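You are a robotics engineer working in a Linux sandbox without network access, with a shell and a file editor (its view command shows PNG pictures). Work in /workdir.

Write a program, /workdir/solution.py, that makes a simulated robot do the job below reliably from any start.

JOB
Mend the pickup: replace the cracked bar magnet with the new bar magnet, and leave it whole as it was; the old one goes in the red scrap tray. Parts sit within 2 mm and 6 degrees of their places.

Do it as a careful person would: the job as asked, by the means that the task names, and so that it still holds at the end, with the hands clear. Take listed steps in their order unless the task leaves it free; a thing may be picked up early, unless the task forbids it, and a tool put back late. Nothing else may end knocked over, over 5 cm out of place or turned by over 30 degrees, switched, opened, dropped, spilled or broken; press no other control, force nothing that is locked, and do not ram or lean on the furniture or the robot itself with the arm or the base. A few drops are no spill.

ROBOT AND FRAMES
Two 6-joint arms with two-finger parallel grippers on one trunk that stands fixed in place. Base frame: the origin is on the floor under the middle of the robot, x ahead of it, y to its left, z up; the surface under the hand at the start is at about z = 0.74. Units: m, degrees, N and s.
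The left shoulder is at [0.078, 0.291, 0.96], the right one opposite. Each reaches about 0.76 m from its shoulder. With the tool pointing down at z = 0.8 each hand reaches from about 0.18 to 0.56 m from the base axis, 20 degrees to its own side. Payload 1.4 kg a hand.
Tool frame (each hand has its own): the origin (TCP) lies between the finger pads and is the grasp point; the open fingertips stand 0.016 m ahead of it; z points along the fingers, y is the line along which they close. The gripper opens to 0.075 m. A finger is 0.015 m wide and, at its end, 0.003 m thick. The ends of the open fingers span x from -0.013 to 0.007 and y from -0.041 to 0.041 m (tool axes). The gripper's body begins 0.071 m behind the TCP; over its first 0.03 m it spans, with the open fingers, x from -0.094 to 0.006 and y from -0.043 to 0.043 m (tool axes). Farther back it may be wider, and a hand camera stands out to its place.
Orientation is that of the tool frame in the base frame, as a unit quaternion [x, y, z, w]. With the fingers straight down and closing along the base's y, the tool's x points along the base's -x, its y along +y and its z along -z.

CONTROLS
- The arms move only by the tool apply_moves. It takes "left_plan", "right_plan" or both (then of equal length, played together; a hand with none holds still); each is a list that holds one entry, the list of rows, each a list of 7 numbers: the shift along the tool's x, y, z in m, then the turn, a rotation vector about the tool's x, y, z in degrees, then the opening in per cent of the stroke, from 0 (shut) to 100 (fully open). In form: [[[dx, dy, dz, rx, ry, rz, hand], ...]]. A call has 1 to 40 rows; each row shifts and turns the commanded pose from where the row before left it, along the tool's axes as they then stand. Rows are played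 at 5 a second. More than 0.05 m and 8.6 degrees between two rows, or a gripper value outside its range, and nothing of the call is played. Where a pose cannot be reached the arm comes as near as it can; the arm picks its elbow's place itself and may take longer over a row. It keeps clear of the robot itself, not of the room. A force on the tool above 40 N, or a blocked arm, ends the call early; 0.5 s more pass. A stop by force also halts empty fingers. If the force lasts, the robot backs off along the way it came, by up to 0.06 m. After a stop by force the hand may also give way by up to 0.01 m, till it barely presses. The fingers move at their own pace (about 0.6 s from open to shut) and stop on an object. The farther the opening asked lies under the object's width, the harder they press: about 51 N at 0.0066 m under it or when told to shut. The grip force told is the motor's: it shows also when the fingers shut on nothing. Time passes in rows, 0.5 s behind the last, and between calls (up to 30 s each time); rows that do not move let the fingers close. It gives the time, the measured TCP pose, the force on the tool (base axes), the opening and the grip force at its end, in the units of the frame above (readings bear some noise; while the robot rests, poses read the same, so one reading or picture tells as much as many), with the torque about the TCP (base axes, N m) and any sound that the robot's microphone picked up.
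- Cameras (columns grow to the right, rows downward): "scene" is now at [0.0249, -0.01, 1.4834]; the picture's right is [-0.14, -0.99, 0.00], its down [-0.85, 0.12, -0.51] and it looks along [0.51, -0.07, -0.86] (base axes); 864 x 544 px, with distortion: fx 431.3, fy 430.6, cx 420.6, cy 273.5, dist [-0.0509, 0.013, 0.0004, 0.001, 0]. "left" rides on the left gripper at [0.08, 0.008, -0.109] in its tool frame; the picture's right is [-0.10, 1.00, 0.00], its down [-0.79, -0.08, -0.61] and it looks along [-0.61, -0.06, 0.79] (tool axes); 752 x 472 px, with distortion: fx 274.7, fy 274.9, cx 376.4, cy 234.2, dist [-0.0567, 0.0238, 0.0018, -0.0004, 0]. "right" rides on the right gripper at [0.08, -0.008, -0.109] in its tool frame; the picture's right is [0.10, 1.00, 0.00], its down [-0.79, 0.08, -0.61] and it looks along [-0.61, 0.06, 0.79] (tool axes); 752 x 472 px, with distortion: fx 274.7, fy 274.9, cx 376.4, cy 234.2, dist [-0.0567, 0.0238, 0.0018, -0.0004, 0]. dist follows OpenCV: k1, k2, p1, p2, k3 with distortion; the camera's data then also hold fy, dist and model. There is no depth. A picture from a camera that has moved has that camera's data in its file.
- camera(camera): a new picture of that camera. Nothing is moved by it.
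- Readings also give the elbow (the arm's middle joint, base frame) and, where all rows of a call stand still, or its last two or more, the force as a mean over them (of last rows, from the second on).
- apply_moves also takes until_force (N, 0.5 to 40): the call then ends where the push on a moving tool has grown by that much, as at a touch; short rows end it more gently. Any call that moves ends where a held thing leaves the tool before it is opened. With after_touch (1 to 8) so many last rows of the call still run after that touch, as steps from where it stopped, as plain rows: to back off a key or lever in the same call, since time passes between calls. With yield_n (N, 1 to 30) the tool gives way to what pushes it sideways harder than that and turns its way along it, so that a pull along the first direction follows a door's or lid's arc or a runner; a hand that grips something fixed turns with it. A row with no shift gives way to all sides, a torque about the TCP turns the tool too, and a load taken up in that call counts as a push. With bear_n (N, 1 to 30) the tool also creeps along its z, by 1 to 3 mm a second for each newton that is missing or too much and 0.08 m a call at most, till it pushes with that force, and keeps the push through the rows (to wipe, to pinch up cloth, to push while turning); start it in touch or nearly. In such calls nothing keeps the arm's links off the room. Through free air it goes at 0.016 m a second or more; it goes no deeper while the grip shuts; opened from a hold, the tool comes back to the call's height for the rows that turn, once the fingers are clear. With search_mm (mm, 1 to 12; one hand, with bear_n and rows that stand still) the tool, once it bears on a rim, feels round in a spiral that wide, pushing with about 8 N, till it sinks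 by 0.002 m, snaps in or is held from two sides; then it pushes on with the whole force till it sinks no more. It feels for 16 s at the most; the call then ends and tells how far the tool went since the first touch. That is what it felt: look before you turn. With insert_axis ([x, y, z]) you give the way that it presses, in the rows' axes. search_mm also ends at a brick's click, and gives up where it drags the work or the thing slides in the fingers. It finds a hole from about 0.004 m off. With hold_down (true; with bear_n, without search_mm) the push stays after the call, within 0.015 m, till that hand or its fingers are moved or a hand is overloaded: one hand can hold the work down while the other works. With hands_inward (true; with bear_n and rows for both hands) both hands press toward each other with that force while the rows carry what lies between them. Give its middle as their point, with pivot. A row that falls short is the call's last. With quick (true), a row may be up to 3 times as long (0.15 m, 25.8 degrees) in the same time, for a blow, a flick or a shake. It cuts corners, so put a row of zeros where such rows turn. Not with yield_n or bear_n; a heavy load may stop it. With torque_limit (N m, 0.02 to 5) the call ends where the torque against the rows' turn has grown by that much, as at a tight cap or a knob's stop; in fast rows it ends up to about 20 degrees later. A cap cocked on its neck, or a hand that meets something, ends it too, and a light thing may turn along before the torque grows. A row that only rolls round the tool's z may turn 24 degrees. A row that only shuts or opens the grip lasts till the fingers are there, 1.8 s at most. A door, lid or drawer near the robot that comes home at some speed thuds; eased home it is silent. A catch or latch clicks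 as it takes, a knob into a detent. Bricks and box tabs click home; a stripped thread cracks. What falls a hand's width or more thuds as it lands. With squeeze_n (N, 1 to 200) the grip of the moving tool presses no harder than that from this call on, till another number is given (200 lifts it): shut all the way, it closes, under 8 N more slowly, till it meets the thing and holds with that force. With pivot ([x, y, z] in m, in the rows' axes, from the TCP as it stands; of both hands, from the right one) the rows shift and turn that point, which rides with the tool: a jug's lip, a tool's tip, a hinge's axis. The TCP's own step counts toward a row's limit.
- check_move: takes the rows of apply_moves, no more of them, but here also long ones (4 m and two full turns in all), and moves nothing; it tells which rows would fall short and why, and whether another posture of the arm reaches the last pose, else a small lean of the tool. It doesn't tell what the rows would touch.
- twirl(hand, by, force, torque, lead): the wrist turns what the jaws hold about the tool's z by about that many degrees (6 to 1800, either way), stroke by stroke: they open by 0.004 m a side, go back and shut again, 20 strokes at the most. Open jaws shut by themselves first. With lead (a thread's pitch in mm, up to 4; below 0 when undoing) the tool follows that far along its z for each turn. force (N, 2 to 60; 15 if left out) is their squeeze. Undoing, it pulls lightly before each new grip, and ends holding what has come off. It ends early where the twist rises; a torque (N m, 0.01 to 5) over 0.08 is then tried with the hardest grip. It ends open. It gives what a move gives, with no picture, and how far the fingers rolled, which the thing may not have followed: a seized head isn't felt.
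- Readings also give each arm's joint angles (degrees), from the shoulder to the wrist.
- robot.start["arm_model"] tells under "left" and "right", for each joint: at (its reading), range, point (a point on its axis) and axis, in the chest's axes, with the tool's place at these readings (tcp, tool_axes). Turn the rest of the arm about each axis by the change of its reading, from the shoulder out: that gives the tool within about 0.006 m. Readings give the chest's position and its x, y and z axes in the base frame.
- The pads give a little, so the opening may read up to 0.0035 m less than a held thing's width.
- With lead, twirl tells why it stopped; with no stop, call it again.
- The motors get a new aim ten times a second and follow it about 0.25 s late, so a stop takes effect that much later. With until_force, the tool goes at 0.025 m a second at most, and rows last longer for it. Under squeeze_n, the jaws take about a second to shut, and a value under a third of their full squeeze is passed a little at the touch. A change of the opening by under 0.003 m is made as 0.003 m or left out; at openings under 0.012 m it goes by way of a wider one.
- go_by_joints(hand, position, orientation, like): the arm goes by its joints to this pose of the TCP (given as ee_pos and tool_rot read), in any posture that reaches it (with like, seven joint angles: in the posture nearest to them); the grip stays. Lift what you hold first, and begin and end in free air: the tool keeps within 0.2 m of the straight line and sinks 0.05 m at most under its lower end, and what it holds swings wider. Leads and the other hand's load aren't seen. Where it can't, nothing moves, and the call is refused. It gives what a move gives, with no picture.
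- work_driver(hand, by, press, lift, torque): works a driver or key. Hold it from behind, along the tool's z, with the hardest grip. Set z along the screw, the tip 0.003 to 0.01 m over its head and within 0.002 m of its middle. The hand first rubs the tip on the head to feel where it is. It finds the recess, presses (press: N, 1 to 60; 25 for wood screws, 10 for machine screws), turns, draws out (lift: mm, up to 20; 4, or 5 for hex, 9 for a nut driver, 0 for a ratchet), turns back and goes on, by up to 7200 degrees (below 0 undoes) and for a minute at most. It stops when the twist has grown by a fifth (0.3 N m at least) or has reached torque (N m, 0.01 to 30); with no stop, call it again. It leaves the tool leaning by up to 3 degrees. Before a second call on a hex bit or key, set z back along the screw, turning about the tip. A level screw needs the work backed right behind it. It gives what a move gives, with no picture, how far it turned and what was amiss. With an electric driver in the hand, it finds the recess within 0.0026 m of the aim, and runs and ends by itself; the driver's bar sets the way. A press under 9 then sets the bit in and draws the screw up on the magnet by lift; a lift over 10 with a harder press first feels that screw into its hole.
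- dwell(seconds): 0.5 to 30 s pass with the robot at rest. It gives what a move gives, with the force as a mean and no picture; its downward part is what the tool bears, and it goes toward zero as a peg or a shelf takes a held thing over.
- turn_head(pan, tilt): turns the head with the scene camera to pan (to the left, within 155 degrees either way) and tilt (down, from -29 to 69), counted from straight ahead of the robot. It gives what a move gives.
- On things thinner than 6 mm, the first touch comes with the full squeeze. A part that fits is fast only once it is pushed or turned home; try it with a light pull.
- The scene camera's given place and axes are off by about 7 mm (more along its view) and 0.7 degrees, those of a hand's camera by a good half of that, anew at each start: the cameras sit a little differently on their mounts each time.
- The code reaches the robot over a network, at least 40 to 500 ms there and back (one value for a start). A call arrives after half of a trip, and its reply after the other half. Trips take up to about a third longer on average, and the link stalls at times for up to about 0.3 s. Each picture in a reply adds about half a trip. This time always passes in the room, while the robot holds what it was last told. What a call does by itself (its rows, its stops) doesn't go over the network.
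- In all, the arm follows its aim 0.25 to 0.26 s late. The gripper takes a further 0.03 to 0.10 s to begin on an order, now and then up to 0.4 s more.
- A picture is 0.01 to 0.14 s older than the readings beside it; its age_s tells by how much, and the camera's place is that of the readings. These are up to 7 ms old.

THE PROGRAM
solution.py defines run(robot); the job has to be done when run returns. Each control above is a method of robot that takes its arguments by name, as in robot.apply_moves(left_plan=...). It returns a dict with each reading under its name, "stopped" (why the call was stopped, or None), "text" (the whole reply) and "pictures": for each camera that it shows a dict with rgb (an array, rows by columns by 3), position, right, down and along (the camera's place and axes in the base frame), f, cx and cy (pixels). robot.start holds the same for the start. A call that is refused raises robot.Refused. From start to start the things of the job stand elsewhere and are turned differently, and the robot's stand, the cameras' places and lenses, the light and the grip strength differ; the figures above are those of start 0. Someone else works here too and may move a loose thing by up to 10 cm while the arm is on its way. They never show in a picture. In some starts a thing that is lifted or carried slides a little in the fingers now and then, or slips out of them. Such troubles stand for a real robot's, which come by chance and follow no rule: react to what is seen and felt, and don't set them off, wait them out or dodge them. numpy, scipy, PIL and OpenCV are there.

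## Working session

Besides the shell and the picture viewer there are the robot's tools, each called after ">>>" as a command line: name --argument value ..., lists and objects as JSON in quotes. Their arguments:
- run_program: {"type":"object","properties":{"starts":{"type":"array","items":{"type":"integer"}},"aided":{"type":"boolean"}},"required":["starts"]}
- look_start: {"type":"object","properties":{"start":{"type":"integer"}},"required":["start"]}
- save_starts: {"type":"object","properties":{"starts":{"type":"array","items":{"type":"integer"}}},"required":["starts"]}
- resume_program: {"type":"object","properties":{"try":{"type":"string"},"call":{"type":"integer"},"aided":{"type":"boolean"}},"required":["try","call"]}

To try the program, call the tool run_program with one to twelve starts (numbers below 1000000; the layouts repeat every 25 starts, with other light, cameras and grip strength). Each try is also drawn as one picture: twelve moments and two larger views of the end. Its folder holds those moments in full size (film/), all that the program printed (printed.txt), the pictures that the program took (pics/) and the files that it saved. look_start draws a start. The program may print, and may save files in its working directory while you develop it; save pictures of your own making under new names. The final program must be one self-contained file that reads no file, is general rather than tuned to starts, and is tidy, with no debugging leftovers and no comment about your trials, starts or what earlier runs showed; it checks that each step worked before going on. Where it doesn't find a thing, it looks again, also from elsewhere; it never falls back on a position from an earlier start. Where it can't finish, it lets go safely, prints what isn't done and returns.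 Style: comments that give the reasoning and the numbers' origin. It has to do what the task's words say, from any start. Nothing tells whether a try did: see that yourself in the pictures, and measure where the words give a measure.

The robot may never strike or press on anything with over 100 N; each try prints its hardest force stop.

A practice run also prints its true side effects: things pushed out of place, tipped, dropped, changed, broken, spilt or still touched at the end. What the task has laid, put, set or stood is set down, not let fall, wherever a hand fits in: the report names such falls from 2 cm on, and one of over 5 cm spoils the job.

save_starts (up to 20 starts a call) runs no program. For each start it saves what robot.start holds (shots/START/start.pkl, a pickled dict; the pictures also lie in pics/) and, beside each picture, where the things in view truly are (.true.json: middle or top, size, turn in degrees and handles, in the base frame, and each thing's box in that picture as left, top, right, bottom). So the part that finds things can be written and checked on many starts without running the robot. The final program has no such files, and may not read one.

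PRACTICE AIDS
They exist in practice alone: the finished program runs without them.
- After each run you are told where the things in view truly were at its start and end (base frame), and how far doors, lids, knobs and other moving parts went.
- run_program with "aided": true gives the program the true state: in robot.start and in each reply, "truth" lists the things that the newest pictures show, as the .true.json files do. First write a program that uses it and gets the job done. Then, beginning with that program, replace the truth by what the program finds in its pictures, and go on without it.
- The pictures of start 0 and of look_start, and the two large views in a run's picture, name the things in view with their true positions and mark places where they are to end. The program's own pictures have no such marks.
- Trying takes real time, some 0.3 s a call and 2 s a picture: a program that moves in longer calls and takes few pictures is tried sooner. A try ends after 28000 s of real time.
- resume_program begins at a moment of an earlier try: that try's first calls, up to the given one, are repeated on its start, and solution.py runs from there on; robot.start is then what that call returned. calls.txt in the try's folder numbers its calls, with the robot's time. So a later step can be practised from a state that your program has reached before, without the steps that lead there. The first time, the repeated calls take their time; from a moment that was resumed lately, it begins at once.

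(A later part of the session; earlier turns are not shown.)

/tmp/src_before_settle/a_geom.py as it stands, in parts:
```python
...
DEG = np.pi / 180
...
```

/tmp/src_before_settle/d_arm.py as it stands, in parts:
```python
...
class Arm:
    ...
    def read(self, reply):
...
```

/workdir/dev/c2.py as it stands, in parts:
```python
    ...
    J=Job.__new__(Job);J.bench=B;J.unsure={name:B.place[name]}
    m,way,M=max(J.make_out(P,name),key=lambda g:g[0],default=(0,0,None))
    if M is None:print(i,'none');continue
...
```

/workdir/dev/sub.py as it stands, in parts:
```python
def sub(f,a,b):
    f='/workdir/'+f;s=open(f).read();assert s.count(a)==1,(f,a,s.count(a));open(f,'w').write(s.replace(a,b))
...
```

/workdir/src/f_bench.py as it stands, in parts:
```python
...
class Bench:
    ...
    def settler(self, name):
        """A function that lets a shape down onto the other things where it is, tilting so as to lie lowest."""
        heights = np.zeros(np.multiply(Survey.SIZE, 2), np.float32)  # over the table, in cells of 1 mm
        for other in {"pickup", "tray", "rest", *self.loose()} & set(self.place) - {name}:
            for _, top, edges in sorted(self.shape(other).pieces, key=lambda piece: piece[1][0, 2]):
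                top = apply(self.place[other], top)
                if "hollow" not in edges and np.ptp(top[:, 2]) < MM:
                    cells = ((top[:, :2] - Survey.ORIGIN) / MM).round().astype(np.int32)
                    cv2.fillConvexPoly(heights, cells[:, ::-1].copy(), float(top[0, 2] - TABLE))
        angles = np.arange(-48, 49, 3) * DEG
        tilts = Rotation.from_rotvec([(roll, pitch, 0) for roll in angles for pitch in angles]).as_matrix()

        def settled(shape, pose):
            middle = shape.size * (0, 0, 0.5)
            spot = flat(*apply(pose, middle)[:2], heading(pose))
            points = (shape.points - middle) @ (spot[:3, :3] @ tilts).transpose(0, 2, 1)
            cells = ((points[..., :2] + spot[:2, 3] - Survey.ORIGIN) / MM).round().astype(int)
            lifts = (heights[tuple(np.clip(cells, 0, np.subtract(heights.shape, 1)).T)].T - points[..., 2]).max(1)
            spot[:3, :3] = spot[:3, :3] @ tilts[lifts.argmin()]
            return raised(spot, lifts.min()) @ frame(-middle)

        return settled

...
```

```bash
cd /workdir; cat mk.sh sm.sh; cat dev/fake.py; cat dev/hook.py 2>/dev/null | head -80; ls dev runs 2>/dev/null | head -100
```

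```text
cd /workdir; cat src/*.py dev/hook.py > solution.py
if [ -n "$1" ]; then python3 -c "
import pickle,base64;S=pickle.load(open('runs/$1/states.pkl','rb'))
if $2 not in S:print(sorted(S))
print('_RESUME=%r;_CALL=$2;_GO_ON=${3:-0}'%base64.b64encode(S[$2]),file=open('solution.py','a'))"; fi
[ -n "$4" ] && cat $4 >> solution.py
python3 -c "import ast;ast.parse(open('solution.py').read())"
# sm.sh run-number : one block per start
for d in $(ls -d runs/$1_* | sort -t t -k3 -n); do echo "== $d"; grep -a 'PICK\|LANDED\|heard\|TROUBLE\|Error' $d/log.txt | python3 -c "
import sys,re
o=''
for l in sys.stdin:
    w=l.split()
    if 'PICK' in l:o+=' |%s %s %s'%(w[0],w[3][:3],'r' if ' right ' in l else '')
    elif 'LANDED' in l:o+=' [%s,%s,%s]'%tuple(w[3:6])
    elif 'heard' in l:o+=' '+w[-1].upper()
    else:o+=' !'+w[0]
print(o)"; done

# ---- dev: drop the held part on the way (open the fingers), as a stand-in for a slip
_FK=dict(n=0,at=None,d=None,rng=None,J=None,seen=set())
_pick0=Job.pick
def _pick1(J,name,grasp):
    _FK['at']=None;_pick0(J,name,grasp)
    if _FK['rng'] is None:_FK['rng']=np.random.default_rng(int(abs(J.robot.start['left_ee_pos'][0]*1e4+J.robot.start['pictures']['scene']['f']*1e3))+_SEED)
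    key=(name,J.bench.over('pickup',J.bench.place[name]))
    if key not in _FK['seen'] and _FK['rng'].random()<_PROB(*key):
        _FK.update(at=grasp.arm.reading[:2,3].copy(),d=_FK['rng'].uniform(*_DIST),J=J)
    _FK['seen'].add(key)
Job.pick=_pick1
_play0=Arm.play
def _play1(A,aims,**kw):
    if _FK['at'] is not None and _FK['J'].held and not kw:
        far=[k for k,q in enumerate(aims) if norm(A.forward(q)[0][:2,3]-_FK['at'])>_FK['d']]
        if far:
            k=far[0];aims=aims[:k+2];_FK['at']=None;name,g,_=_FK['J'].held
            poses=[A.forward(q)[0] for q in [A.aim,*aims]]
            rows=[[*(twist(inv(a)@b)/(1,1,1,DEG,DEG,DEG)).tolist(),A.grip if i<k-1 else (g.width+.008)/.075*100] for i,(a,b) in enumerate(zip(poses,poses[1:]))]
            A.read(A.robot.apply_moves(**{A.hand+'_plan':[rows+[[0]*6+[rows[-1][6]]]*2+[[0]*7]*3]}));A.aim=aims[-1].copy()
            _say('FAKE SLIP',name,'%.0f'%(1000*_FK['d']));_FK['n']+=1
            raise Trouble('the held thing left the tool (fake)')
    _play0(A,aims,**kw)
Arm.play=_play1
_SEED=0;_PROB=lambda name,seated:1.0*seated;_DIST=(.02,.08)


# ======== development hook
import pickle as _pk, traceback as _tb, time as _time
_F=open('log.txt','w');_FITS=[];_TR={};_S=dict(n=0,t=0,pic=None)
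def _v(x): return ' '.join('%5.1f'%v for v in x)
def _md(M): return _v(twist(M)/spread(1,1,1,1,1,1))
def _say(*a): print('%3d %5.0f'%(_S['n'],_S['t']),*a,file=_F,flush=True)
def _nm(sh):
    for n,s in [*THINGS.items(),*((n.split()[-1]+('','/side','/down')[k],p) for n,v in PARTS.items() for k,p in enumerate(v)),('heldcover',HELD_COVER),('tray',TRAY_OUTLINE),('board',BARE_BOARD)]:
        if s is sh: return n
    return 'P%d'%{15:0,16:1,17:2,24:3}.get(len(sh.pieces),9) if abs(sh.size[0]-.07)<1e-4 else 'fingers'
class _Robot:
    def __init__(s,r): s.r=r;s.start=r.start;s.Refused=r.Refused
    def __getattr__(s,k):
        f=getattr(s.r,k)
        def g(**kw):
            try:o=f(**kw)
            except s.Refused as e:_S['n']+=1;_say('TROUBLE REFUSED',k,str(e)[:200]);print(_S['n'],'REFUSED');raise
            _S['n']+=1;_S['t']=o.get('t',_S['t'])
            if k=='camera':_S['pic']='%03d_%s'%(_S['n'],kw['camera'])
            if k=='camera' and o.get('truth'):
                T=o['truth'];T=T['things'] if isinstance(T,dict) else T
                _S['truth']={t['name']:t for t in T if 'centre' in t};_TR[_S['n']]=_S['truth']
            for l in o['text'].split('\n'):
                if l.startswith('heard') or 'leant' in l or 'reach' in l or 'short' in l:_say('   ',l)
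            if o.get('stopped'):_say('    STOP',o['stopped'],o['left_ee_pos'],o['right_ee_pos'])
            return o
        return g
def _true(name):
    t=_S.get('truth',{}).get({NEW:'new bar magnet',CRACKED:'cracked bar magnet','bobbin':'wound bobbin','cover':'pickup cover'}[name])
    if not t:return ''
    return 'TRUE %.1f %.1f z %.1f yaw %.1f tilt %.1f'%(*np.multiply(t['centre'],1000)-(0,0,740),t['yaw'],t['tilt'])
_loc=Picture.locate
def _locate(s,shape,expected,doubt,*a):
    r=_loc(s,shape,expected,doubt,*a)
    if s.size[0]<800 and _S.get('quiet')!=1:
        _say('      see %-7s %.2f'%(_nm(shape),r[1]),_md(inv(expected)@r[0]))
    _FITS.append((_S['pic'],_nm(shape),expected,r[0],r[1],s.pose,[(x.pieces,p,m) for x,p,m in s.in_front],shape.pieces if _nm(shape)=='fingers' else None))
    return r
Picture.locate=_locate
def _wrap(cls,k,show):
    f=getattr(cls,k)
    def g(s,*a,**kw):
        t=show(s,*a,**kw)
        if t:_say(t)
        return f(s,*a,**kw)
    setattr(cls,k,g)
def _after(cls,k,show):
    f=getattr(cls,k)
    def g(s,*a,**kw):
        r=f(s,*a,**kw);_say(show(s,r,*a,**kw));return r
    setattr(cls,k,g)
def _mv(k):
    f=getattr(Arm,k)
    def g(s,goal,*a,**kw):
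        p=s.pose;n=_S.get('mv',0);f(s,goal,*a,**kw);q=s.pose
        if _S.get('mv',0)!=n:return
        _S['mv']=n+1
        _say('    %-5s'%k,_v(1000*(goal-p)[:3,3]),'|',_v(twist(goal@inv(p))[3:]/DEG),' left',_v(1000*(goal-q)[:3,3]),'|',_v(twist(goal@inv(q))[3:]/DEG),' F',_v(s.reply[s.hand+'_wrist_force']))
    setattr(Arm,k,g)
_mv('move');_mv('nudge')
_sh=Job.see_held
def _see_held(J,arm,*a):
    h=J.held[2];q=_S.get('quiet');_S['quiet']=1
    try:r=_sh(J,arm,*a)
    finally:_S['quiet']=q
    if np.abs(twist(inv(h)@J.held[2])/spread(.6,.6,.6,1.5,1.5,1.5)).max()>1:_say('      SLID',_md(inv(h)@J.held[2]),'%.2f'%_FITS[-1][4],_true(J.held[0]))
    return r
Job.see_held=_see_held
_wrap(Job,'pick',lambda s,n,g:f'PICK {n} {g.arm.hand} lean {g.lean/DEG:.0f} ends {g.by_ends} off {g.offset/MM:.0f} way {s.bench.way[n]} at {_md(s.bench.place[n])}')
_wrap(Job,'lay_down',lambda s,g:f'LAY {_md(g)}')
_wrap(Job,'insert',lambda s,g:'INSERT')
_wrap(Job,'travel',lambda s,a,g:f'  travel {a.hand} err {_md(a.error)}')
_sg=Job.sight
def _sight(J,arm,p,n,d):
    import sys
    _sg(J,arm,p,n,d)
    f=sys._getframe(1)
    if f.f_code.co_name=='insert' and J.held:_say(f'  LANDED {_md(inv(f.f_locals["seat"])@arm.pose@J.held[2])} {_true(J.held[0])}')
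dev:
a1.py
b1.py
b2.py
b3.py
c1.py
c2.py
c3.pkl
c3.py
c4.py
c5.py
c_pic_old.py
core0.py
d1.py
d10.py
d11.py
d12.py
d13.py
d14.py
d15.py
d16.py
d17.py
d18.py
d19.py
d2.py
d20.py
d21.py
d3.py
d4.py
d5.py
d6.py
d7.py
d8.py
d9.py
dd.py
dp.py
drops.pkl
e1.py
e2.py
e3.py
f1.py
fake.py
g1.py
g2.py
g3.py
g4.py
g5.py
g6.py
g7.py
g8.py
h1.py
h2.py
h3.py
h4.py
h5.py
hook.py
kin.py
mont.py
mount0left.npy
mount0right.npy
mount11left.npy
mount1left.npy
mount24left.npy
mount2left.npy
mount3left.npy
mount4left.npy
mount5left.npy
mount6left.npy
mount8left.npy
mount8right.npy
mount9left.npy
mv.py
ov.py
p1.py
p2.py
p3.py
q1.py
q2.py
q3.py
q4.pkl
q4.py
q5.py
r1.py
r2.py
r3.py
s1.py
s2.py
s3.py
s4.py
s5.py
s6.py
s7.py
s8.py
sim.py
st.py
sub.py
t1.py
t10.py
t11.py
t12.py
```

```bash
cd /workdir; python3 dev/c2.py 5 16 22 28 6 8; cat dev/dd.py | head -40
```

```text
5 1 m 0.40 d [ 26 -11 -15] yaw -84 way 1 tilt 0/41 4s
6 11 c 0.82 d [-1  0  0] yaw 0 way 0 tilt 36/35 7s
8 24 c 0.71 d [-5 -6 -3] yaw -0 way 1 tilt 0/133 7s
16 4 m 0.47 d [ 1 -1 -3] yaw 1 way 0 tilt 33/11 3s
22 6 m 0.81 d [0 0 3] yaw -0 way 1 tilt 51/180 3s
28 none
# the staged drops of run 048: head and hand picture, registered on the true pickup
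exec(open('/workdir/dev/u.py').read())
def drops():
    if os.path.exists('/workdir/dev/drops.pkl'):return pickle.load(open('/workdir/dev/drops.pkl','rb'))
    out=[]
    for d in sorted(glob.glob('/workdir/runs/048_*')):
        s=int(d.split('start')[1]);T=truth(s);pk=flat(*T['pickup cover']['centre'][:2],T['pickup cover']['yaw']*DEG)
        fs=sorted(glob.glob(d+'/pics/*.png'));sc=[i for i,f in enumerate(fs) if 'scene' in f]
        for k,L in enumerate(l for l in open(d+'/log.txt',errors='ignore') if ' DROP ' in l):
            w=L.split('TRUE')[1].split();c=np.array([float(w[0]),float(w[1]),740+float(w[3])])*MM
            if c[2]<.7 or (s==7 and k==1):continue
            e=dict(s=s,k=k,c=c,yaw=float(w[5]),tilt=float(w[7]),pk=pk,T=T)
            for key,f in(('hand',fs[sc[2+k]-1]),('head',fs[sc[2+k]])):
                P=Picture(loadpic(f));pose,m=P.locate(PICKUP[2-k],pk,spread(14,14,12,3,3,3) if key=='hand' else spread(8,8,6,.7,.7,1),150)
                e[key]=(f,pk@inv(pose)@P.pose,m)
            out.append(e)
    pickle.dump(out,open('/workdir/dev/drops.pkl','wb'));return out
def getpic(e,key):return Picture(loadpic(e[key][0]),e[key][1])
```

View /workdir/pics/m1.png

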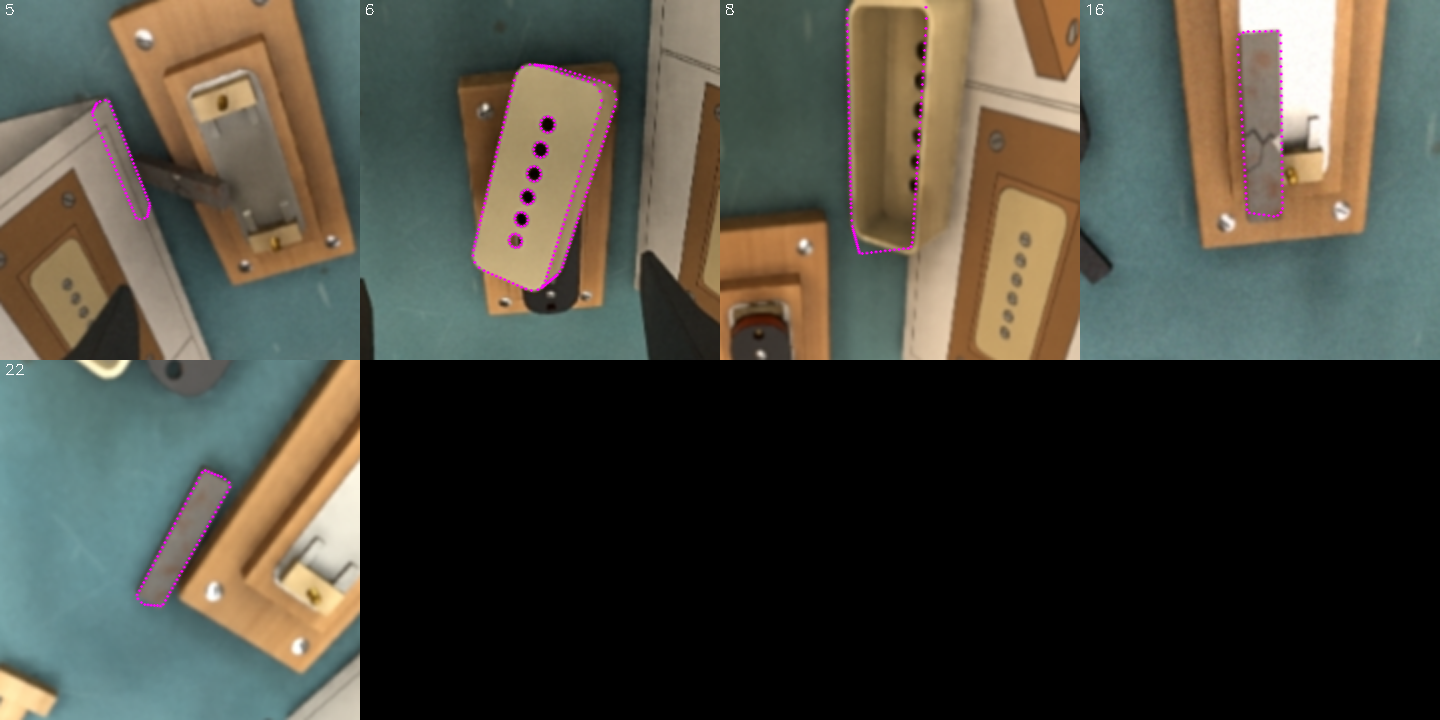

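```bash
cd /workdir; sed -e 's/^    m,way,M=max(J.make_out(P,name),key=lambda g:g\[0\],default=(0,0,None))/    G=J.make_out(P,name)\n    for m,way,M in G:print("    %.2f way %d"%(m,way),(1000*(apply(M,np.array([0,0,PARTS[name][way].size[2]\/2]))-e["c"])).round(1),"tilt %.0f"%(np.arccos(min(1,M[2,2]))\/DEG))\n    m,way,M=max(G,key=lambda g:g[0],default=(0,0,None))/' dev/c2.py > dev/c6.py; python3 dev/c6.py 16 22 2 10
```

```text
    0.75 way 0 [  0.70  -0.50  -0.20] tilt 0
    0.64 way 0 [  2.00   2.90  -1.00] tilt 2
    0.64 way 0 [  2.00   3.00  -1.00] tilt 2
    0.56 way 1 [  0.20  -0.70   2.60] tilt 48
    0.55 way 1 [  0.20  -0.80   2.60] tilt 48
    0.73 way 1 [ -0.20  -1.20   3.30] tilt 49
2 0 m 0.75 d [ 1 -1  0] yaw -2 way 0 tilt 0/180 3s
    0.59 way 0 [  0.90  -1.90  -0.20] tilt 0
    0.43 way 1 [ -0.20   1.60   3.10] tilt 0
    0.55 way 1 [ -1.00   2.30   3.10] tilt 0
    0.67 way 0 [  0.10  -1.10  -0.20] tilt 0
    0.44 way 1 [ -0.30   1.70   3.10] tilt 0
    0.55 way 1 [ -0.90   2.20   3.10] tilt 0
    0.66 way 0 [ -0.00  -0.80  -0.20] tilt 0
    0.44 way 1 [ -0.30   1.80   3.10] tilt 0
    0.43 way 1 [ -0.40   1.80   3.10] tilt 0
10 24 m 0.67 d [ 0 -1  0] yaw 3 way 0 tilt 0/0 3s
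    0.47 way 0 [  0.60  -0.60  -3.30] tilt 33
    0.44 way 1 [  0.70  -0.30  -2.10] tilt 48
    0.45 way 1 [  0.80  -0.40  -2.10] tilt 48
    0.33 way 1 [  0.10   1.00   3.60] tilt 49
    0.47 way 1 [  0.50  -0.50  -2.90] tilt 48
    0.44 way 1 [  0.70  -0.30  -2.10] tilt 48
    0.46 way 1 [  0.40  -0.40  -2.00] tilt 48
    0.47 way 0 [  0.60  -0.60  -3.30] tilt 33
    0.33 way 1 [  1.40  -1.00  -8.70] tilt 46
    0.44 way 1 [  0.60  -0.30  -2.10] tilt 48
    0.44 way 1 [  0.30  -0.30  -1.80] tilt 48
    0.45 way 1 [  0.40  -0.30  -1.80] tilt 48
16 4 m 0.47 d [ 1 -1 -3] yaw 1 way 0 tilt 33/11 3s
    0.81 way 0 [  0.40  -0.80  -0.20] tilt 0
    0.73 way 0 [  0.50  -0.80  -0.90] tilt 1
    0.72 way 0 [  0.40  -0.80  -0.80] tilt 1
    0.72 way 1 [ -1.00   0.00   3.00] tilt 49
    0.81 way 1 [ -0.40  -0.20   2.90] tilt 51
    0.81 way 1 [ -0.40  -0.10   3.20] tilt 51
    0.81 way 0 [  0.30  -0.80  -0.20] tilt 0
    0.73 way 0 [  0.40  -0.80  -0.80] tilt 1
    0.73 way 0 [  0.40  -0.80  -0.80] tilt 1
    0.81 way 1 [ -0.40  -0.20   3.00] tilt 51
    0.81 way 0 [  0.40  -0.80  -0.20] tilt 0
    0.73 way 0 [  0.40  -0.80  -0.80] tilt 1
    0.73 way 0 [  0.40  -0.80  -0.80] tilt 1
    0.76 way 1 [ -1.10   0.20   3.20] tilt 49
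    0.76 way 1 [ -1.10   0.20   3.30] tilt 48
    0.81 way 1 [ -0.40  -0.20   2.90] tilt 51
    0.81 way 1 [ -0.50  -0.10   3.40] tilt 51
22 6 m 0.81 d [0 0 3] yaw -0 way 1 tilt 51/180 3s
```

```bash
cd /workdir; cat dev/sub.py; python3 - <<'E'
exec(open('dev/sub.py').read())
sub(F,"        angles = np.arange(-48, 49, 3) * DEG\n","        angles = np.arange(-42, 43, 3) * DEG  # beyond that, it lies another way up\n")
E
python3 dev/c2.py > /tmp/c2_c.txt; diff <(cut -d' ' -f1-20 /tmp/c2_b.txt | sed 's/ [0-9]*s$//') <(sed 's/ [0-9]*s$//' /tmp/c2_c.txt)
```

```text
def sub(f,a,b):
    f='/workdir/'+f;s=open(f).read();assert s.count(a)==1,(f,a,s.count(a));open(f,'w').write(s.replace(a,b))
A,B,C,D,E,F,G=['src/'+n for n in 'a_geom.py b_shapes.py c_pic.py d_arm.py e_survey.py f_bench.py g_job.py'.split()]
23c23
< 22 6 m 0.81 d [0 0 3] yaw -0 way 1 tilt 51/180
---
> 22 6 m 0.81 d [ 0 -1  0] yaw -0 way 0 tilt 0/180
```

```bash
cd /workdir; sed -n 80,140p dev/hook.py; cat lg.sh lf.sh; sh mk.sh; cat dev/fake.py >> solution.py; echo '_SEED=11;_PROB=lambda name,seated:0.22;_DIST=(.005,.14)' >> solution.py
```

```text
    if f.f_code.co_name=='insert' and J.held:_say(f'  LANDED {_md(inv(f.f_locals["seat"])@arm.pose@J.held[2])} {_true(J.held[0])}')
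Job.sight=_sight
def _quiet(cls,k):
    f=getattr(cls,k)
    def g(*a):
        q=_S.get('quiet');_S['quiet']=1
        try:return f(*a)
        finally:_S['quiet']=q
    setattr(cls,k,g)
_quiet(Job,'make_out');_quiet(Job,'seen_in_seat')
_after(Job,'make_out',lambda s,R,p,n:(lambda r:f'MADE OUT {n} merit {r[0]:.2f} way {r[1]} {_md(r[2])} {_true(n)}')(max(R,key=lambda g:g[0],default=(0,0,np.eye(4)))))
_after(Job,'seen_in_seat',lambda s,r,p,n:f'  in seat {n} {r:.2f}')
_wrap(Job,'drag',lambda s,n,g,sh:f'DRAG {n} {g.arm.hand} lean {g.lean/DEG:.0f} by {_md(sh)}')
_wrap(Job,'lean_over',lambda s,a,g:'LEAN OVER')
_wrap(Job,'inspect',lambda s,n:f'INSPECT {n} {_md(s.bench.place[n])}')
_wrap(Job,'transfer',lambda s,n,t:f'TRANSFER {n} -> {t}')
_st=Job.steer
def _steer(arm,look,goal,entry,aside):
    o=[]
    def lk():
        q=_S.get('quiet');_S['quiet']=1
        try:g=look()
        finally:_S['quiet']=q
        gate=raised(g,entry);h=arm.pose[2,3]-gate[2,3];d=(arm.pose-arm.slanted(gate,h))[:2,3]/MM;u=g[:2,3]-arm.pivots[0,:2];u/=norm(u)
        o.append('%.1f %.1f h%.0f y%.1f'%(d@u,u[0]*d[1]-u[1]*d[0],h/MM,twist(arm.pose@inv(g))[5]/DEG));_S['g']=g;return g
    try:return _st(arm,lk,goal,entry,aside)
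    finally:_say('  steer',' | '.join(o),' m%.2f'%_FITS[-1][4],'tilt',_v(twist(arm.pose@inv(_S['g']))[3:5]/DEG),'elbow %.0f'%arm.angles[2])
Job.steer=staticmethod(_steer)
_after(Job,'survey',lambda s,r:'ODD '+'; '.join(n+' '+_true(n) for n in (NEW,CRACKED,'bobbin','cover') if _true(n) and not _true(n).endswith('tilt 0.0')))
_after(Job,'survey',lambda s,r:'SURVEY '+'; '.join('%s %.0f %.0f %.0f'%(n,*1000*p[:2,3],heading(p)/DEG) for n,p in s.bench.place.items()))
_after(Arm,'set_opening',lambda s,r,o,**k:'  grip %.1f -> %.1f'%(1000*o,1000*s.opening))
_ti=Trouble.__init__
def _tinit(s,*a): _ti(s,*a);_say('TROUBLE',*a);print(_S['n'],str(a[0])[:30],str(a[0])[55:75])
Trouble.__init__=_tinit
def _enc(J,x):
    if isinstance(x,Grasp):return ('G',J.arms.index(x.arm),[(n,k) for n,v in PARTS.items() for k,p in enumerate(v) if p is x.shape][0],(x.quarters,x.lean,x.offset))
    if isinstance(x,tuple):return ('T',*[_enc(J,v) for v in x])
    return x
def _dec(J,x):
    if isinstance(x,tuple):return (Grasp(J.arms[x[1]],PARTS[x[2][0]][x[2][1]],*x[3]) if isinstance(x[3],tuple) else grasps(J.arms[x[1]],PARTS[x[2][0]][x[2][1]],False)[x[3]]) if x[0]=='G' else tuple(_dec(J,v) for v in x[1:])
    return x
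_ST={}
def _saver(k):
    f=getattr(Job,k)
    def g(J,*a):
        _ST.setdefault(_S['n'],_pk.dumps(dict(fn=k,args=_enc(J,a),job={n:_enc(J,v) for n,v in J.__dict__.items() if n not in('robot','arms','bench')},arms=[{n:v for n,v in A.__dict__.items() if n not in('robot','reply')} for A in J.arms],bench={n:(v.astype(np.float16) if n=='room' and v is not None else v) for n,v in J.bench.__dict__.items() if n not in('arms','failures')})))
        return f(J,*a)
    setattr(Job,k,g)
for _k in('transfer','insert','lay_down','take_stock','inspect'):_saver(_k)
def _restore(robot):
    import base64,zlib
    D=_pk.loads(zlib.decompress(base64.b64decode(_RESUME)));J=Job.__new__(Job);J.robot=robot;J.arms=[]
    for d in D['arms']:
        A=Arm.__new__(Arm);A.__dict__.update(d);A.robot=robot;A.reply=robot.start;J.arms.append(A)
    J.bench=Bench(J.arms);J.bench.__dict__.update(D['bench']);J.bench.room=J.bench.room.astype(np.float32)
    J.__dict__.update({n:_dec(J,v) for n,v in D['job'].items()});_S['n']=_CALL
    if not hasattr(J,'in_vain'):J.in_vain={n:[] for n in PARTS}
    if not hasattr(J,'fitted'):J.fitted=set(J.bench.seated) if NEW in J.bench.seated else set()
    return J,D['fn'],_dec(J,D['args'])
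def _resumed(robot):
    J,fn,a=_restore(robot)
# lg.sh [run-glob] [from-line] : compact log
r=${1:-$(ls -d runs/* | tail -1 | cut -d/ -f2)}
grep -v 'move \|nudge \|travel \|grip ' runs/$r/log.txt | grep -v '  see ' | sed 's/\.0 / /g;s/  */ /g' | tail -n +${2:-1} | cut -c1-230
# lf.sh run : log from the first trouble on, compact
for r in "$@"; do echo "=== $r"; sh lg.sh $r | grep -v 'steer\|SURVEY\|ODD \|in seat\|INSERT\|TRANSFER\|heard\|LANDED\|SLID\|(fake)\|STOP' | sed 's/ends False//;s/off 0 //;s/ -0 / 0 /g;s/ 740 0 0 / /;s/ 740 0 -0 / /;s/cracked magnet/crk/;s/new magnet/new/' | sed -n '/FAKE\|TROUBLE/,$p' | cut -c1-120; done
```

>>> run_program --starts '[0,2,4,6,8,10,13,15,17,19,21,23]' --aided true

```text
start 0: the program ran to its end; ended at 1116 s after 467 calls; force stops 0; side effects: none; picture: runs/059_start0/film.png
truly, at the start (base frame, m): new bar magnet middle [0.382, 0.03, 0.743], turned 75.0 degrees; wound bobbin middle [0.495, 0.08, 0.782], turned -90.0 degrees; pickup cover middle [0.495, 0.08, 0.779], turned -90.0 degrees; red scrap tray top [0.505, -0.21, 0.744], turned -90.0 degrees; magnet rest middle [0.425, -0.09, 0.744], turned -90.0 degrees; red scrap tray middle [0.505, -0.21, 0.752], turned -90.0 degrees; pickup leaflet middle [0.678, 0.198, 0.873], turned -88.0 degrees
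truly, at the end (base frame, m): wound bobbin middle [0.494, 0.08, 0.782], turned -90.0 degrees; pickup cover middle [0.495, 0.08, 0.779], turned -90.0 degrees; cracked bar magnet middle [0.509, -0.208, 0.747], turned 1.0 degrees; red scrap tray top [0.506, -0.21, 0.744], turned -90.0 degrees; red scrap tray middle [0.506, -0.21, 0.752], turned -90.0 degrees; magnet rest middle [0.425, -0.09, 0.744], turned -90.0 degrees
57 the held thing left the tool ( 
88 the held thing left the tool ( 
223 the held thing left the tool ( 
236 the right hand does not see th 
256 the right hand does not see th 
284 the right hand does not see th 
296 the right hand does not see th 
308 the right hand does not see th 
320 the right hand does not see th 
Done: the new magnet is in the pickup, and the cracked one is in the scrap tray.

start 2: the program ran to its end; ended at 1535 s after 539 calls; force stops 0; side effects: none; picture: runs/059_start2/film.png
truly, at the start (base frame, m): new bar magnet middle [0.452, 0.205, 0.743], turned -75.0 degrees; wound bobbin middle [0.545, 0.13, 0.782], turned -90.0 degrees; pickup cover middle [0.545, 0.13, 0.779], turned -90.0 degrees; red scrap tray top [0.555, -0.16, 0.744], turned -90.0 degrees; magnet rest middle [0.475, -0.04, 0.744], turned -90.0 degrees; red scrap tray middle [0.555, -0.16, 0.752], turned -90.0 degrees
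truly, at the end (base frame, m): new bar magnet middle [0.546, 0.129, 0.773], turned -90.0 degrees; wound bobbin middle [0.512, 0.25, 0.782], turned -90.0 degrees; pickup cover middle [0.518, 0.246, 0.758], turned -127.0 degrees; cracked bar magnet middle [0.558, -0.16, 0.747], turned -179.0 degrees; red scrap tray top [0.556, -0.16, 0.744], turned -90.0 degrees; red scrap tray middle [0.556, -0.16, 0.752], turned -90.0 degrees
25 the held thing left the tool ( 
75 the held thing left the tool ( 
176 the held thing left the tool ( 
222 the fingers missed the bobbin 
274 the fingers missed the bobbin 
296 the bobbin cannot be found 
312 the bobbin cannot be found 
350 the fingers missed the bobbin 
398 the fingers missed the bobbin 
452 the fingers missed the bobbin 
500 the fingers missed the bobbin 
522 the bobbin cannot be found 
538 the bobbin cannot be found 
Not finished: the pickup is not put together again; the bobbin cannot be found

start 4: the program ran to its end; ended at 538 s after 260 calls; force stops 0; side effects: none; picture: runs/059_start4/film.png
truly, at the start (base frame, m): new bar magnet middle [0.449, 0.122, 0.743], turned 120.0 degrees; wound bobbin middle [0.545, 0.18, 0.782], turned -90.0 degrees; pickup cover middle [0.545, 0.18, 0.779], turned -90.0 degrees; red scrap tray top [0.555, -0.11, 0.744], turned -90.0 degrees; magnet rest middle [0.475, 0.01, 0.744], turned -90.0 degrees; red scrap tray middle [0.555, -0.11, 0.752], turned -90.0 degrees; pickup leaflet middle [0.739, 0.333, 0.873], turned -92.0 degrees
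truly, at the end (base frame, m): wound bobbin middle [0.544, 0.18, 0.782], turned -90.0 degrees; pickup cover middle [0.545, 0.18, 0.779], turned -90.0 degrees; cracked bar magnet middle [0.561, -0.109, 0.747], turned 180.0 degrees; red scrap tray top [0.555, -0.11, 0.744], turned -90.0 degrees
Done: the new magnet is in the pickup, and the cracked one is in the scrap tray.

start 6: the program ran to its end; ended at 540 s after 269 calls; force stops 0; side effects: none; picture: runs/059_start6/film.png
truly, at the start (base frame, m): new bar magnet middle [0.35, 0.196, 0.743], turned 58.0 degrees; wound bobbin middle [0.495, 0.18, 0.782], turned -90.0 degrees; pickup cover middle [0.495, 0.18, 0.779], turned -90.0 degrees; red scrap tray top [0.505, -0.11, 0.744], turned -90.0 degrees; magnet rest middle [0.425, 0.01, 0.744], turned -90.0 degrees; red scrap tray middle [0.505, -0.11, 0.752], turned -90.0 degrees; pickup leaflet middle [0.66, 0.283, 0.873], turned -94.0 degrees
truly, at the end (base frame, m): wound bobbin middle [0.495, 0.18, 0.782], turned -90.0 degrees; pickup cover middle [0.495, 0.18, 0.779], turned -90.0 degrees; cracked bar magnet middle [0.508, -0.108, 0.747], turned 0.0 degrees; red scrap tray top [0.505, -0.11, 0.744], turned -90.0 degrees; red scrap tray middle [0.505, -0.11, 0.752], turned -90.0 degrees
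143 the held thing left the tool ( 
Done: the new magnet is in the pickup, and the cracked one is in the scrap tray.

start 8: the program ran to its end; ended at 535 s after 270 calls; force stops 0; side effects: none; picture: runs/059_start8/film.png
truly, at the start (base frame, m): new bar magnet middle [0.544, 0.181, 0.743], turned 138.0 degrees; wound bobbin middle [0.495, 0.08, 0.782], turned -90.0 degrees; pickup cover middle [0.495, 0.08, 0.779], turned -90.0 degrees; red scrap tray top [0.505, -0.21, 0.744], turned -90.0 degrees; magnet rest middle [0.425, -0.09, 0.744], turned -90.0 degrees; red scrap tray middle [0.505, -0.21, 0.752], turned -90.0 degrees; pickup leaflet middle [0.695, 0.213, 0.873], turned -89.0 degrees
truly, at the end (base frame, m): wound bobbin middle [0.495, 0.08, 0.782], turned -89.0 degrees; pickup cover middle [0.495, 0.08, 0.779], turned -90.0 degrees; cracked bar magnet middle [0.508, -0.21, 0.747], turned -180.0 degrees; red scrap tray top [0.505, -0.21, 0.744], turned -90.0 degrees; red scrap tray middle [0.505, -0.21, 0.752], turned -90.0 degrees; magnet rest middle [0.425, -0.09, 0.744], turned -90.0 degrees
145 the left hand does not see the 
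Done: the new magnet is in the pickup, and the cracked one is in the scrap tray.

start 10: the program ran to its end; ended at 548 s after 259 calls; force stops 0; side effects: none; picture: runs/059_start10/film.png
truly, at the start (base frame, m): new bar magnet middle [0.453, 0.052, 0.743], turned -169.0 degrees; wound bobbin middle [0.545, 0.13, 0.782], turned -90.0 degrees; pickup cover middle [0.545, 0.13, 0.779], turned -90.0 degrees; red scrap tray top [0.555, -0.16, 0.744], turned -90.0 degrees; magnet rest middle [0.475, -0.04, 0.744], turned -90.0 degrees; red scrap tray middle [0.555, -0.16, 0.752], turned -90.0 degrees
truly, at the end (base frame, m): wound bobbin middle [0.546, 0.13, 0.782], turned -90.0 degrees; pickup cover middle [0.545, 0.13, 0.779], turned -89.0 degrees; cracked bar magnet middle [0.558, -0.16, 0.747], turned 0.0 degrees; red scrap tray top [0.555, -0.16, 0.744], turned -90.0 degrees
59 the held thing left the tool ( 
98 the cracked magnet has been mo  taken in another wa
Done: the new magnet is in the pickup, and the cracked one is in the scrap tray.

start 13: the program ran to its end; ended at 644 s after 324 calls; force stops 0; side effects: none; picture: runs/059_start13/film.png
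truly, at the start (base frame, m): new bar magnet middle [0.458, 0.241, 0.743], turned -157.0 degrees; wound bobbin middle [0.545, 0.18, 0.782], turned -90.0 degrees; pickup cover middle [0.545, 0.18, 0.779], turned -90.0 degrees; red scrap tray top [0.555, -0.11, 0.744], turned -90.0 degrees; magnet rest middle [0.475, 0.01, 0.744], turned -90.0 degrees; red scrap tray middle [0.555, -0.11, 0.752], turned -90.0 degrees; pickup leaflet middle [0.716, 0.339, 0.873], turned -87.0 degrees
truly, at the end (base frame, m): wound bobbin middle [0.546, 0.18, 0.782], turned -90.0 degrees; pickup cover middle [0.545, 0.18, 0.779], turned -89.0 degrees; cracked bar magnet middle [0.561, -0.106, 0.747], turned 0.0 degrees; red scrap tray top [0.556, -0.11, 0.744], turned -90.0 degrees
52 the held thing left the tool ( 
171 the held thing left the tool ( 
Done: the new magnet is in the pickup, and the cracked one is in the scrap tray.

start 15: the program ran to its end; ended at 1363 s after 584 calls; force stops 0; side effects: none; picture: runs/059_start15/film.png
truly, at the start (base frame, m): new bar magnet middle [0.464, 0.058, 0.743], turned -39.0 degrees; wound bobbin middle [0.545, 0.13, 0.782], turned -90.0 degrees; pickup cover middle [0.545, 0.13, 0.779], turned -90.0 degrees; red scrap tray top [0.555, -0.16, 0.744], turned -90.0 degrees; magnet rest middle [0.475, -0.04, 0.744], turned -90.0 degrees; red scrap tray middle [0.555, -0.16, 0.752], turned -90.0 degrees
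truly, at the end (base frame, m): wound bobbin middle [0.545, 0.13, 0.782], turned -91.0 degrees; pickup cover middle [0.545, 0.13, 0.779], turned 89.0 degrees; cracked bar magnet middle [0.557, -0.159, 0.747], turned -180.0 degrees; red scrap tray top [0.555, -0.161, 0.744], turned -90.0 degrees
21 the held thing left the tool ( 
73 the held thing left the tool ( 
217 something lies where the cover 
262 something lies where the cover 
305 something lies where the cover 
350 something lies where the cover 
399 something lies where the cover 
443 something lies where the cover 
Done: the new magnet is in the pickup, and the cracked one is in the scrap tray.

start 17: the program ran to its end; ended at 617 s after 297 calls; force stops 0; side effects: none; picture: runs/059_start17/film.png
truly, at the start (base frame, m): new bar magnet middle [0.569, 0.017, 0.743], turned 85.0 degrees; wound bobbin middle [0.495, 0.18, 0.782], turned -90.0 degrees; pickup cover middle [0.495, 0.18, 0.779], turned -90.0 degrees; red scrap tray top [0.505, -0.11, 0.744], turned -90.0 degrees; magnet rest middle [0.425, 0.01, 0.744], turned -90.0 degrees; red scrap tray middle [0.505, -0.11, 0.752], turned -90.0 degrees; pickup leaflet middle [0.673, 0.283, 0.873], turned -90.0 degrees
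truly, at the end (base frame, m): wound bobbin middle [0.496, 0.18, 0.782], turned -90.0 degrees; pickup cover middle [0.495, 0.18, 0.779], turned -90.0 degrees; cracked bar magnet middle [0.507, -0.107, 0.747], turned 1.0 degrees; red scrap tray top [0.505, -0.111, 0.744], turned -90.0 degrees; red scrap tray middle [0.505, -0.111, 0.752], turned -90.0 degrees
Done: the new magnet is in the pickup, and the cracked one is in the scrap tray.

start 19: the program ran to its end; ended at 557 s after 247 calls; force stops 0; side effects: none; picture: runs/059_start19/film.png
truly, at the start (base frame, m): new bar magnet middle [0.37, -0.021, 0.743], turned -43.0 degrees; wound bobbin middle [0.495, 0.03, 0.782], turned -90.0 degrees; pickup cover middle [0.495, 0.03, 0.779], turned -90.0 degrees; red scrap tray top [0.463, -0.232, 0.744], turned -4.0 degrees; magnet rest middle [0.425, -0.14, 0.744], turned -90.0 degrees; red scrap tray middle [0.463, -0.232, 0.752], turned -4.0 degrees; pickup leaflet middle [0.641, 0.129, 0.873], turned -89.0 degrees
truly, at the end (base frame, m): wound bobbin middle [0.495, 0.03, 0.782], turned -90.0 degrees; pickup cover middle [0.495, 0.03, 0.779], turned -90.0 degrees; cracked bar magnet middle [0.466, -0.23, 0.747], turned 177.0 degrees; red scrap tray top [0.463, -0.232, 0.744], turned -4.0 degrees; red scrap tray middle [0.463, -0.232, 0.752], turned -4.0 degrees; magnet rest middle [0.425, -0.14, 0.744], turned -90.0 degrees
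112 the held thing left the tool ( 
Done: the new magnet is in the pickup, and the cracked one is in the scrap tray.

start 21: the program ran to its end; ended at 1544 s after 671 calls; force stops 0; side effects: none; picture: runs/059_start21/film.png
truly, at the start (base frame, m): new bar magnet middle [0.467, 0.058, 0.743], turned -72.0 degrees; wound bobbin middle [0.545, 0.08, 0.782], turned -90.0 degrees; pickup cover middle [0.545, 0.08, 0.779], turned -90.0 degrees; red scrap tray top [0.498, -0.187, 0.744], turned 0.0 degrees; magnet rest middle [0.475, -0.09, 0.744], turned -90.0 degrees; red scrap tray middle [0.498, -0.187, 0.752], turned 0.0 degrees; pickup leaflet middle [0.728, 0.193, 0.873], turned -91.0 degrees
truly, at the end (base frame, m): wound bobbin middle [0.546, 0.08, 0.782], turned -90.0 degrees; pickup cover middle [0.545, 0.08, 0.779], turned -90.0 degrees; cracked bar magnet middle [0.501, -0.185, 0.747], turned -180.0 degrees; red scrap tray top [0.498, -0.187, 0.744], turned 0.0 degrees; red scrap tray middle [0.498, -0.187, 0.752], turned 0.0 degrees; magnet rest middle [0.475, -0.09, 0.744], turned -90.0 degrees
139 the held thing left the tool ( 
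235 the held thing left the tool ( 
247 the left hand does not see the 
268 the right arm does not reach [ 
298 something lies where the cover 
367 something lies where the cover 
436 something lies where the cover 
475 something lies where the cover 
517 something lies where the cover 
599 the right hand does not see th 
613 the cover has been moved to wh  another way
Done: the new magnet is in the pickup, and the cracked one is in the scrap tray.

start 23: the program ran to its end; ended at 706 s after 356 calls; force stops 0; side effects: none; picture: runs/059_start23/film.png
truly, at the start (base frame, m): new bar magnet middle [0.511, -0.033, 0.743], turned 159.0 degrees; wound bobbin middle [0.545, 0.08, 0.782], turned -90.0 degrees; pickup cover middle [0.545, 0.08, 0.779], turned -90.0 degrees; red scrap tray top [0.48, -0.187, 0.744], turned 176.0 degrees; magnet rest middle [0.475, -0.09, 0.744], turned -90.0 degrees; red scrap tray middle [0.48, -0.187, 0.752], turned 176.0 degrees; pickup leaflet middle [0.709, 0.151, 0.873], turned -96.0 degrees
truly, at the end (base frame, m): wound bobbin middle [0.545, 0.081, 0.782], turned -90.0 degrees; pickup cover middle [0.545, 0.08, 0.779], turned -90.0 degrees; cracked bar magnet middle [0.476, -0.189, 0.747], turned -4.0 degrees; red scrap tray top [0.48, -0.187, 0.744], turned 176.0 degrees; red scrap tray middle [0.48, -0.187, 0.752], turned 176.0 degrees; magnet rest middle [0.475, -0.09, 0.744], turned -90.0 degrees
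69 the left hand does not settle  
97 the held thing left the tool ( 
295 the held thing left the tool ( 
Done: the new magnet is in the pickup, and the cracked one is in the scrap tray.
```

```bash
cd /workdir; sh lf.sh 059_start15 | head -60; sh lf.sh 059_start0 | tail -n +18 | head -50
```

```text
=== 059_start15
 21 51 FAKE SLIP cover 40
 25 60 INSPECT cover 437.4 152.9 -51.1
 28 74 MADE OUT cover merit 0.77 way 2 435.8 153.1 -51.2 TRUE 439 151 z 11 yaw -51 tilt 180.0
 28 74 PICK bobbin left lean 10  way 0 at 543.6 132.3 776 0 0 -90.0
 42 106 LAY 470 280 -90.0
 52 124 PICK crk left lean 10  way 0 at 543.6 132.3 769.5 0 0 -90.0
 72 160 LAY 410 0 -90.0
 73 164 FAKE SLIP crk 66
 79 177 INSPECT crk 476.2 69.4 -89.8
 82 192 MADE OUT crk merit 0.76 way 0 466.3 106.3 -127.9 TRUE 466 104 z 3 yaw -129 tilt 0.0
 82 192 INSPECT cover 400.1 157.2 -76.8
 85 202 MADE OUT cover merit 0.85 way 2 400.9 160.9 -76.6 TRUE 402 155 z 11 yaw -77 tilt 180.0
 85 202 PICK crk right lean 30  way 0 at 466.3 106.3 -127.9
104 246 LAY 553.4 -157.6 744 0 -0 -179.8
118 272 PICK new left lean 10  way 0 at 462.3 59.7 -39.3
154 336 PICK bobbin left lean 15  way 0 at 469.4 275.4 -90.9
194 392 PICK cover right lean 45  off 24 way 2 at 400.9 160.9 -76.6
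212 429 LAY 440 -160.6 788.5 83.7 -83.7 58.6
217 447 TROUBLE something lies where the cover was to be set down
218 448 LAY 590 0 180.0
237 496 INSPECT cover 586.9 2.5 -180.0
240 512 MADE OUT cover merit 0.91 way 2 580.8 2.9 -0.7 TRUE 584 -3 z 62 yaw 180 tilt 171.0
240 512 PICK cover right lean 45  off 24 way 2 at 580.8 2.9 179.3
258 557 LAY 440 -130.6 788.5 83.7 -83.7 58.6
262 572 TROUBLE something lies where the cover was to be set down
263 574 LAY 440 240 -135.0
280 616 INSPECT cover 434.2 241.5 -137.0
283 628 MADE OUT cover merit 0.91 way 2 432.7 244.1 -135.6 TRUE 435 240 z 11 yaw -135 tilt 180.0
283 628 PICK cover right lean 45  off 24 way 2 at 432.7 244.1 -135.6
301 669 LAY 440 -160.6 788.5 83.7 -83.7 58.6
305 684 TROUBLE something lies where the cover was to be set down
306 686 LAY 590 0 180.0
325 732 INSPECT cover 584 5.9 179.9
328 749 MADE OUT cover merit 0.94 way 2 578.3 6.7 179.6 TRUE 586 4 z 11 yaw -180 tilt 180.0
328 749 PICK cover right lean 45  off 24 way 2 at 578.3 6.7 179.6
346 794 LAY 440 -130.6 788.5 83.7 -83.7 58.6
350 809 TROUBLE something lies where the cover was to be set down
351 811 LAY 440 240 -135.0
369 855 INSPECT cover 438.4 244.8 -136.2
372 867 MADE OUT cover merit 0.91 way 2 437.2 246.8 -135.9 TRUE 439 243 z 11 yaw -135 tilt 180.0
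372 867 PICK cover right lean 45  off 24 way 2 at 437.2 246.8 -135.9
395 914 LAY 440 -160.6 788.5 83.7 -83.7 58.6
399 929 TROUBLE something lies where the cover was to be set down
400 931 LAY 590 0 180.0
418 975 INSPECT cover 586.9 4.3 179.6
421 991 MADE OUT cover merit 0.89 way 2 580.9 5.2 179 TRUE 584 1 z 60 yaw -180 tilt 172.0
421 991 PICK cover right lean 45  off 24 way 2 at 580.9 5.2 179.0
439 1036 LAY 440 -130.6 788.5 83.7 -83.7 58.6
443 1052 TROUBLE something lies where the cover was to be set down
444 1053 LAY 440 240 -135.0
461 1095 INSPECT cover 429 247.4 -135.8
464 1107 MADE OUT cover merit 0.89 way 2 428.2 250.2 -135.4 TRUE 430 246 z 11 yaw -135 tilt 180.0
464 1107 PICK cover right lean 45  off 24 way 2 at 428.2 250.2 -135.4
488 1155 LAY 440 -160.6 788.5 83.7 -83.7 58.6
496 1178 LEAN OVER
501 1188 INSPECT cover 442.2 -230.5 85.2
504 1195 MADE OUT cover merit 0.96 way 0 436.6 -221.8 -93.3 TRUE 440 -226 z 11 yaw -93 tilt 0.0
504 1195 PICK cover right lean 30  way 0 at 436.6 -221.8 86.7
523 1234 LAY 440 90 90.0
229 497 INSPECT new 395.4 49.1 -103.9
232 512 MADE OUT new merit 0.87 way 1 395.5 49.5 76.5 TRUE 387 35 z 3 yaw 76 tilt 0.0
232 512 PICK new right lean 10  way 1 at 395.5 49.5 76.5
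236 542 TROUBLE the right hand does not see the new where it was
241 554 INSPECT new 395.4 49.1 76.2
244 568 MADE OUT new merit 0.87 way 1 396 49.7 -103.6 TRUE 387 35 z 3 yaw 76 tilt 0.0
244 568 PICK new right lean 10  way 1 at 396 49.7 -103.6
256 606 TROUBLE the right hand does not see the new where it was
261 620 INSPECT new 395.4 49.1 -103.9
264 634 MADE OUT new merit 0.91 way 1 395.9 49.7 -103.5 TRUE 387 35 z 3 yaw 76 tilt 0.0
264 634 PICK new right lean 10 ends True way 1 at 395.9 49.7 -103.5
284 680 TROUBLE the right hand does not see the new where it was
289 694 INSPECT new 395.4 49.1 -103.7
292 708 MADE OUT new merit 0.87 way 1 395.8 49.9 76.5 TRUE 387 35 z 3 yaw 76 tilt 0.0
292 708 PICK new right lean 15  way 1 at 395.8 49.9 76.5
296 737 TROUBLE the right hand does not see the new where it was
301 750 INSPECT new 395.4 49.1 76.3
304 764 MADE OUT new merit 0.91 way 1 395.6 49.7 76.5 TRUE 387 35 z 3 yaw 76 tilt 0.0
304 764 PICK new right lean 10  way 1 at 395.6 49.7 76.5
308 794 TROUBLE the right hand does not see the new where it was
313 807 INSPECT new 395.4 48.8 76.2
316 821 MADE OUT new merit 0.91 way 1 396 49.7 -103.5 TRUE 387 35 z 3 yaw 76 tilt 0.0
316 821 PICK new right lean 15 ends True way 1 at 396 49.7 -103.5
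320 850 TROUBLE the right hand does not see the new where it was
325 862 INSPECT new 395.4 49.1 -104.3
328 876 MADE OUT new merit 0.89 way 1 395.7 49.9 76.5 TRUE 387 35 z 3 yaw 76 tilt 0.0
331 883 MADE OUT new merit 0.88 way 0 395.3 49.6 -103.6 TRUE 387 35 z 3 yaw 76 tilt 0.0
334 895 MADE OUT new merit 0.91 way 0 396.7 50.2 -103.8 TRUE 387 35 z 3 yaw 76 tilt 0.0
334 895 PICK new left lean 10  way 0 at 396.7 50.2 -103.8
368 947 DRAG bobbin left lean 10 by -24.7 -24.8 0 0 0 0.0
380 968 INSPECT bobbin 418.8 105.6 -89.2
383 976 MADE OUT bobbin merit 0.91 way 0 423.2 108.3 -89 TRUE 414 94 z 6 yaw -89 tilt 0.0
383 976 PICK bobbin left lean 10  way 0 at 423.2 108.3 -89.0
419 1035 PICK cover left lean 10  way 0 at 408.9 221.7 -90.4
467 1116 END cpu 240
```

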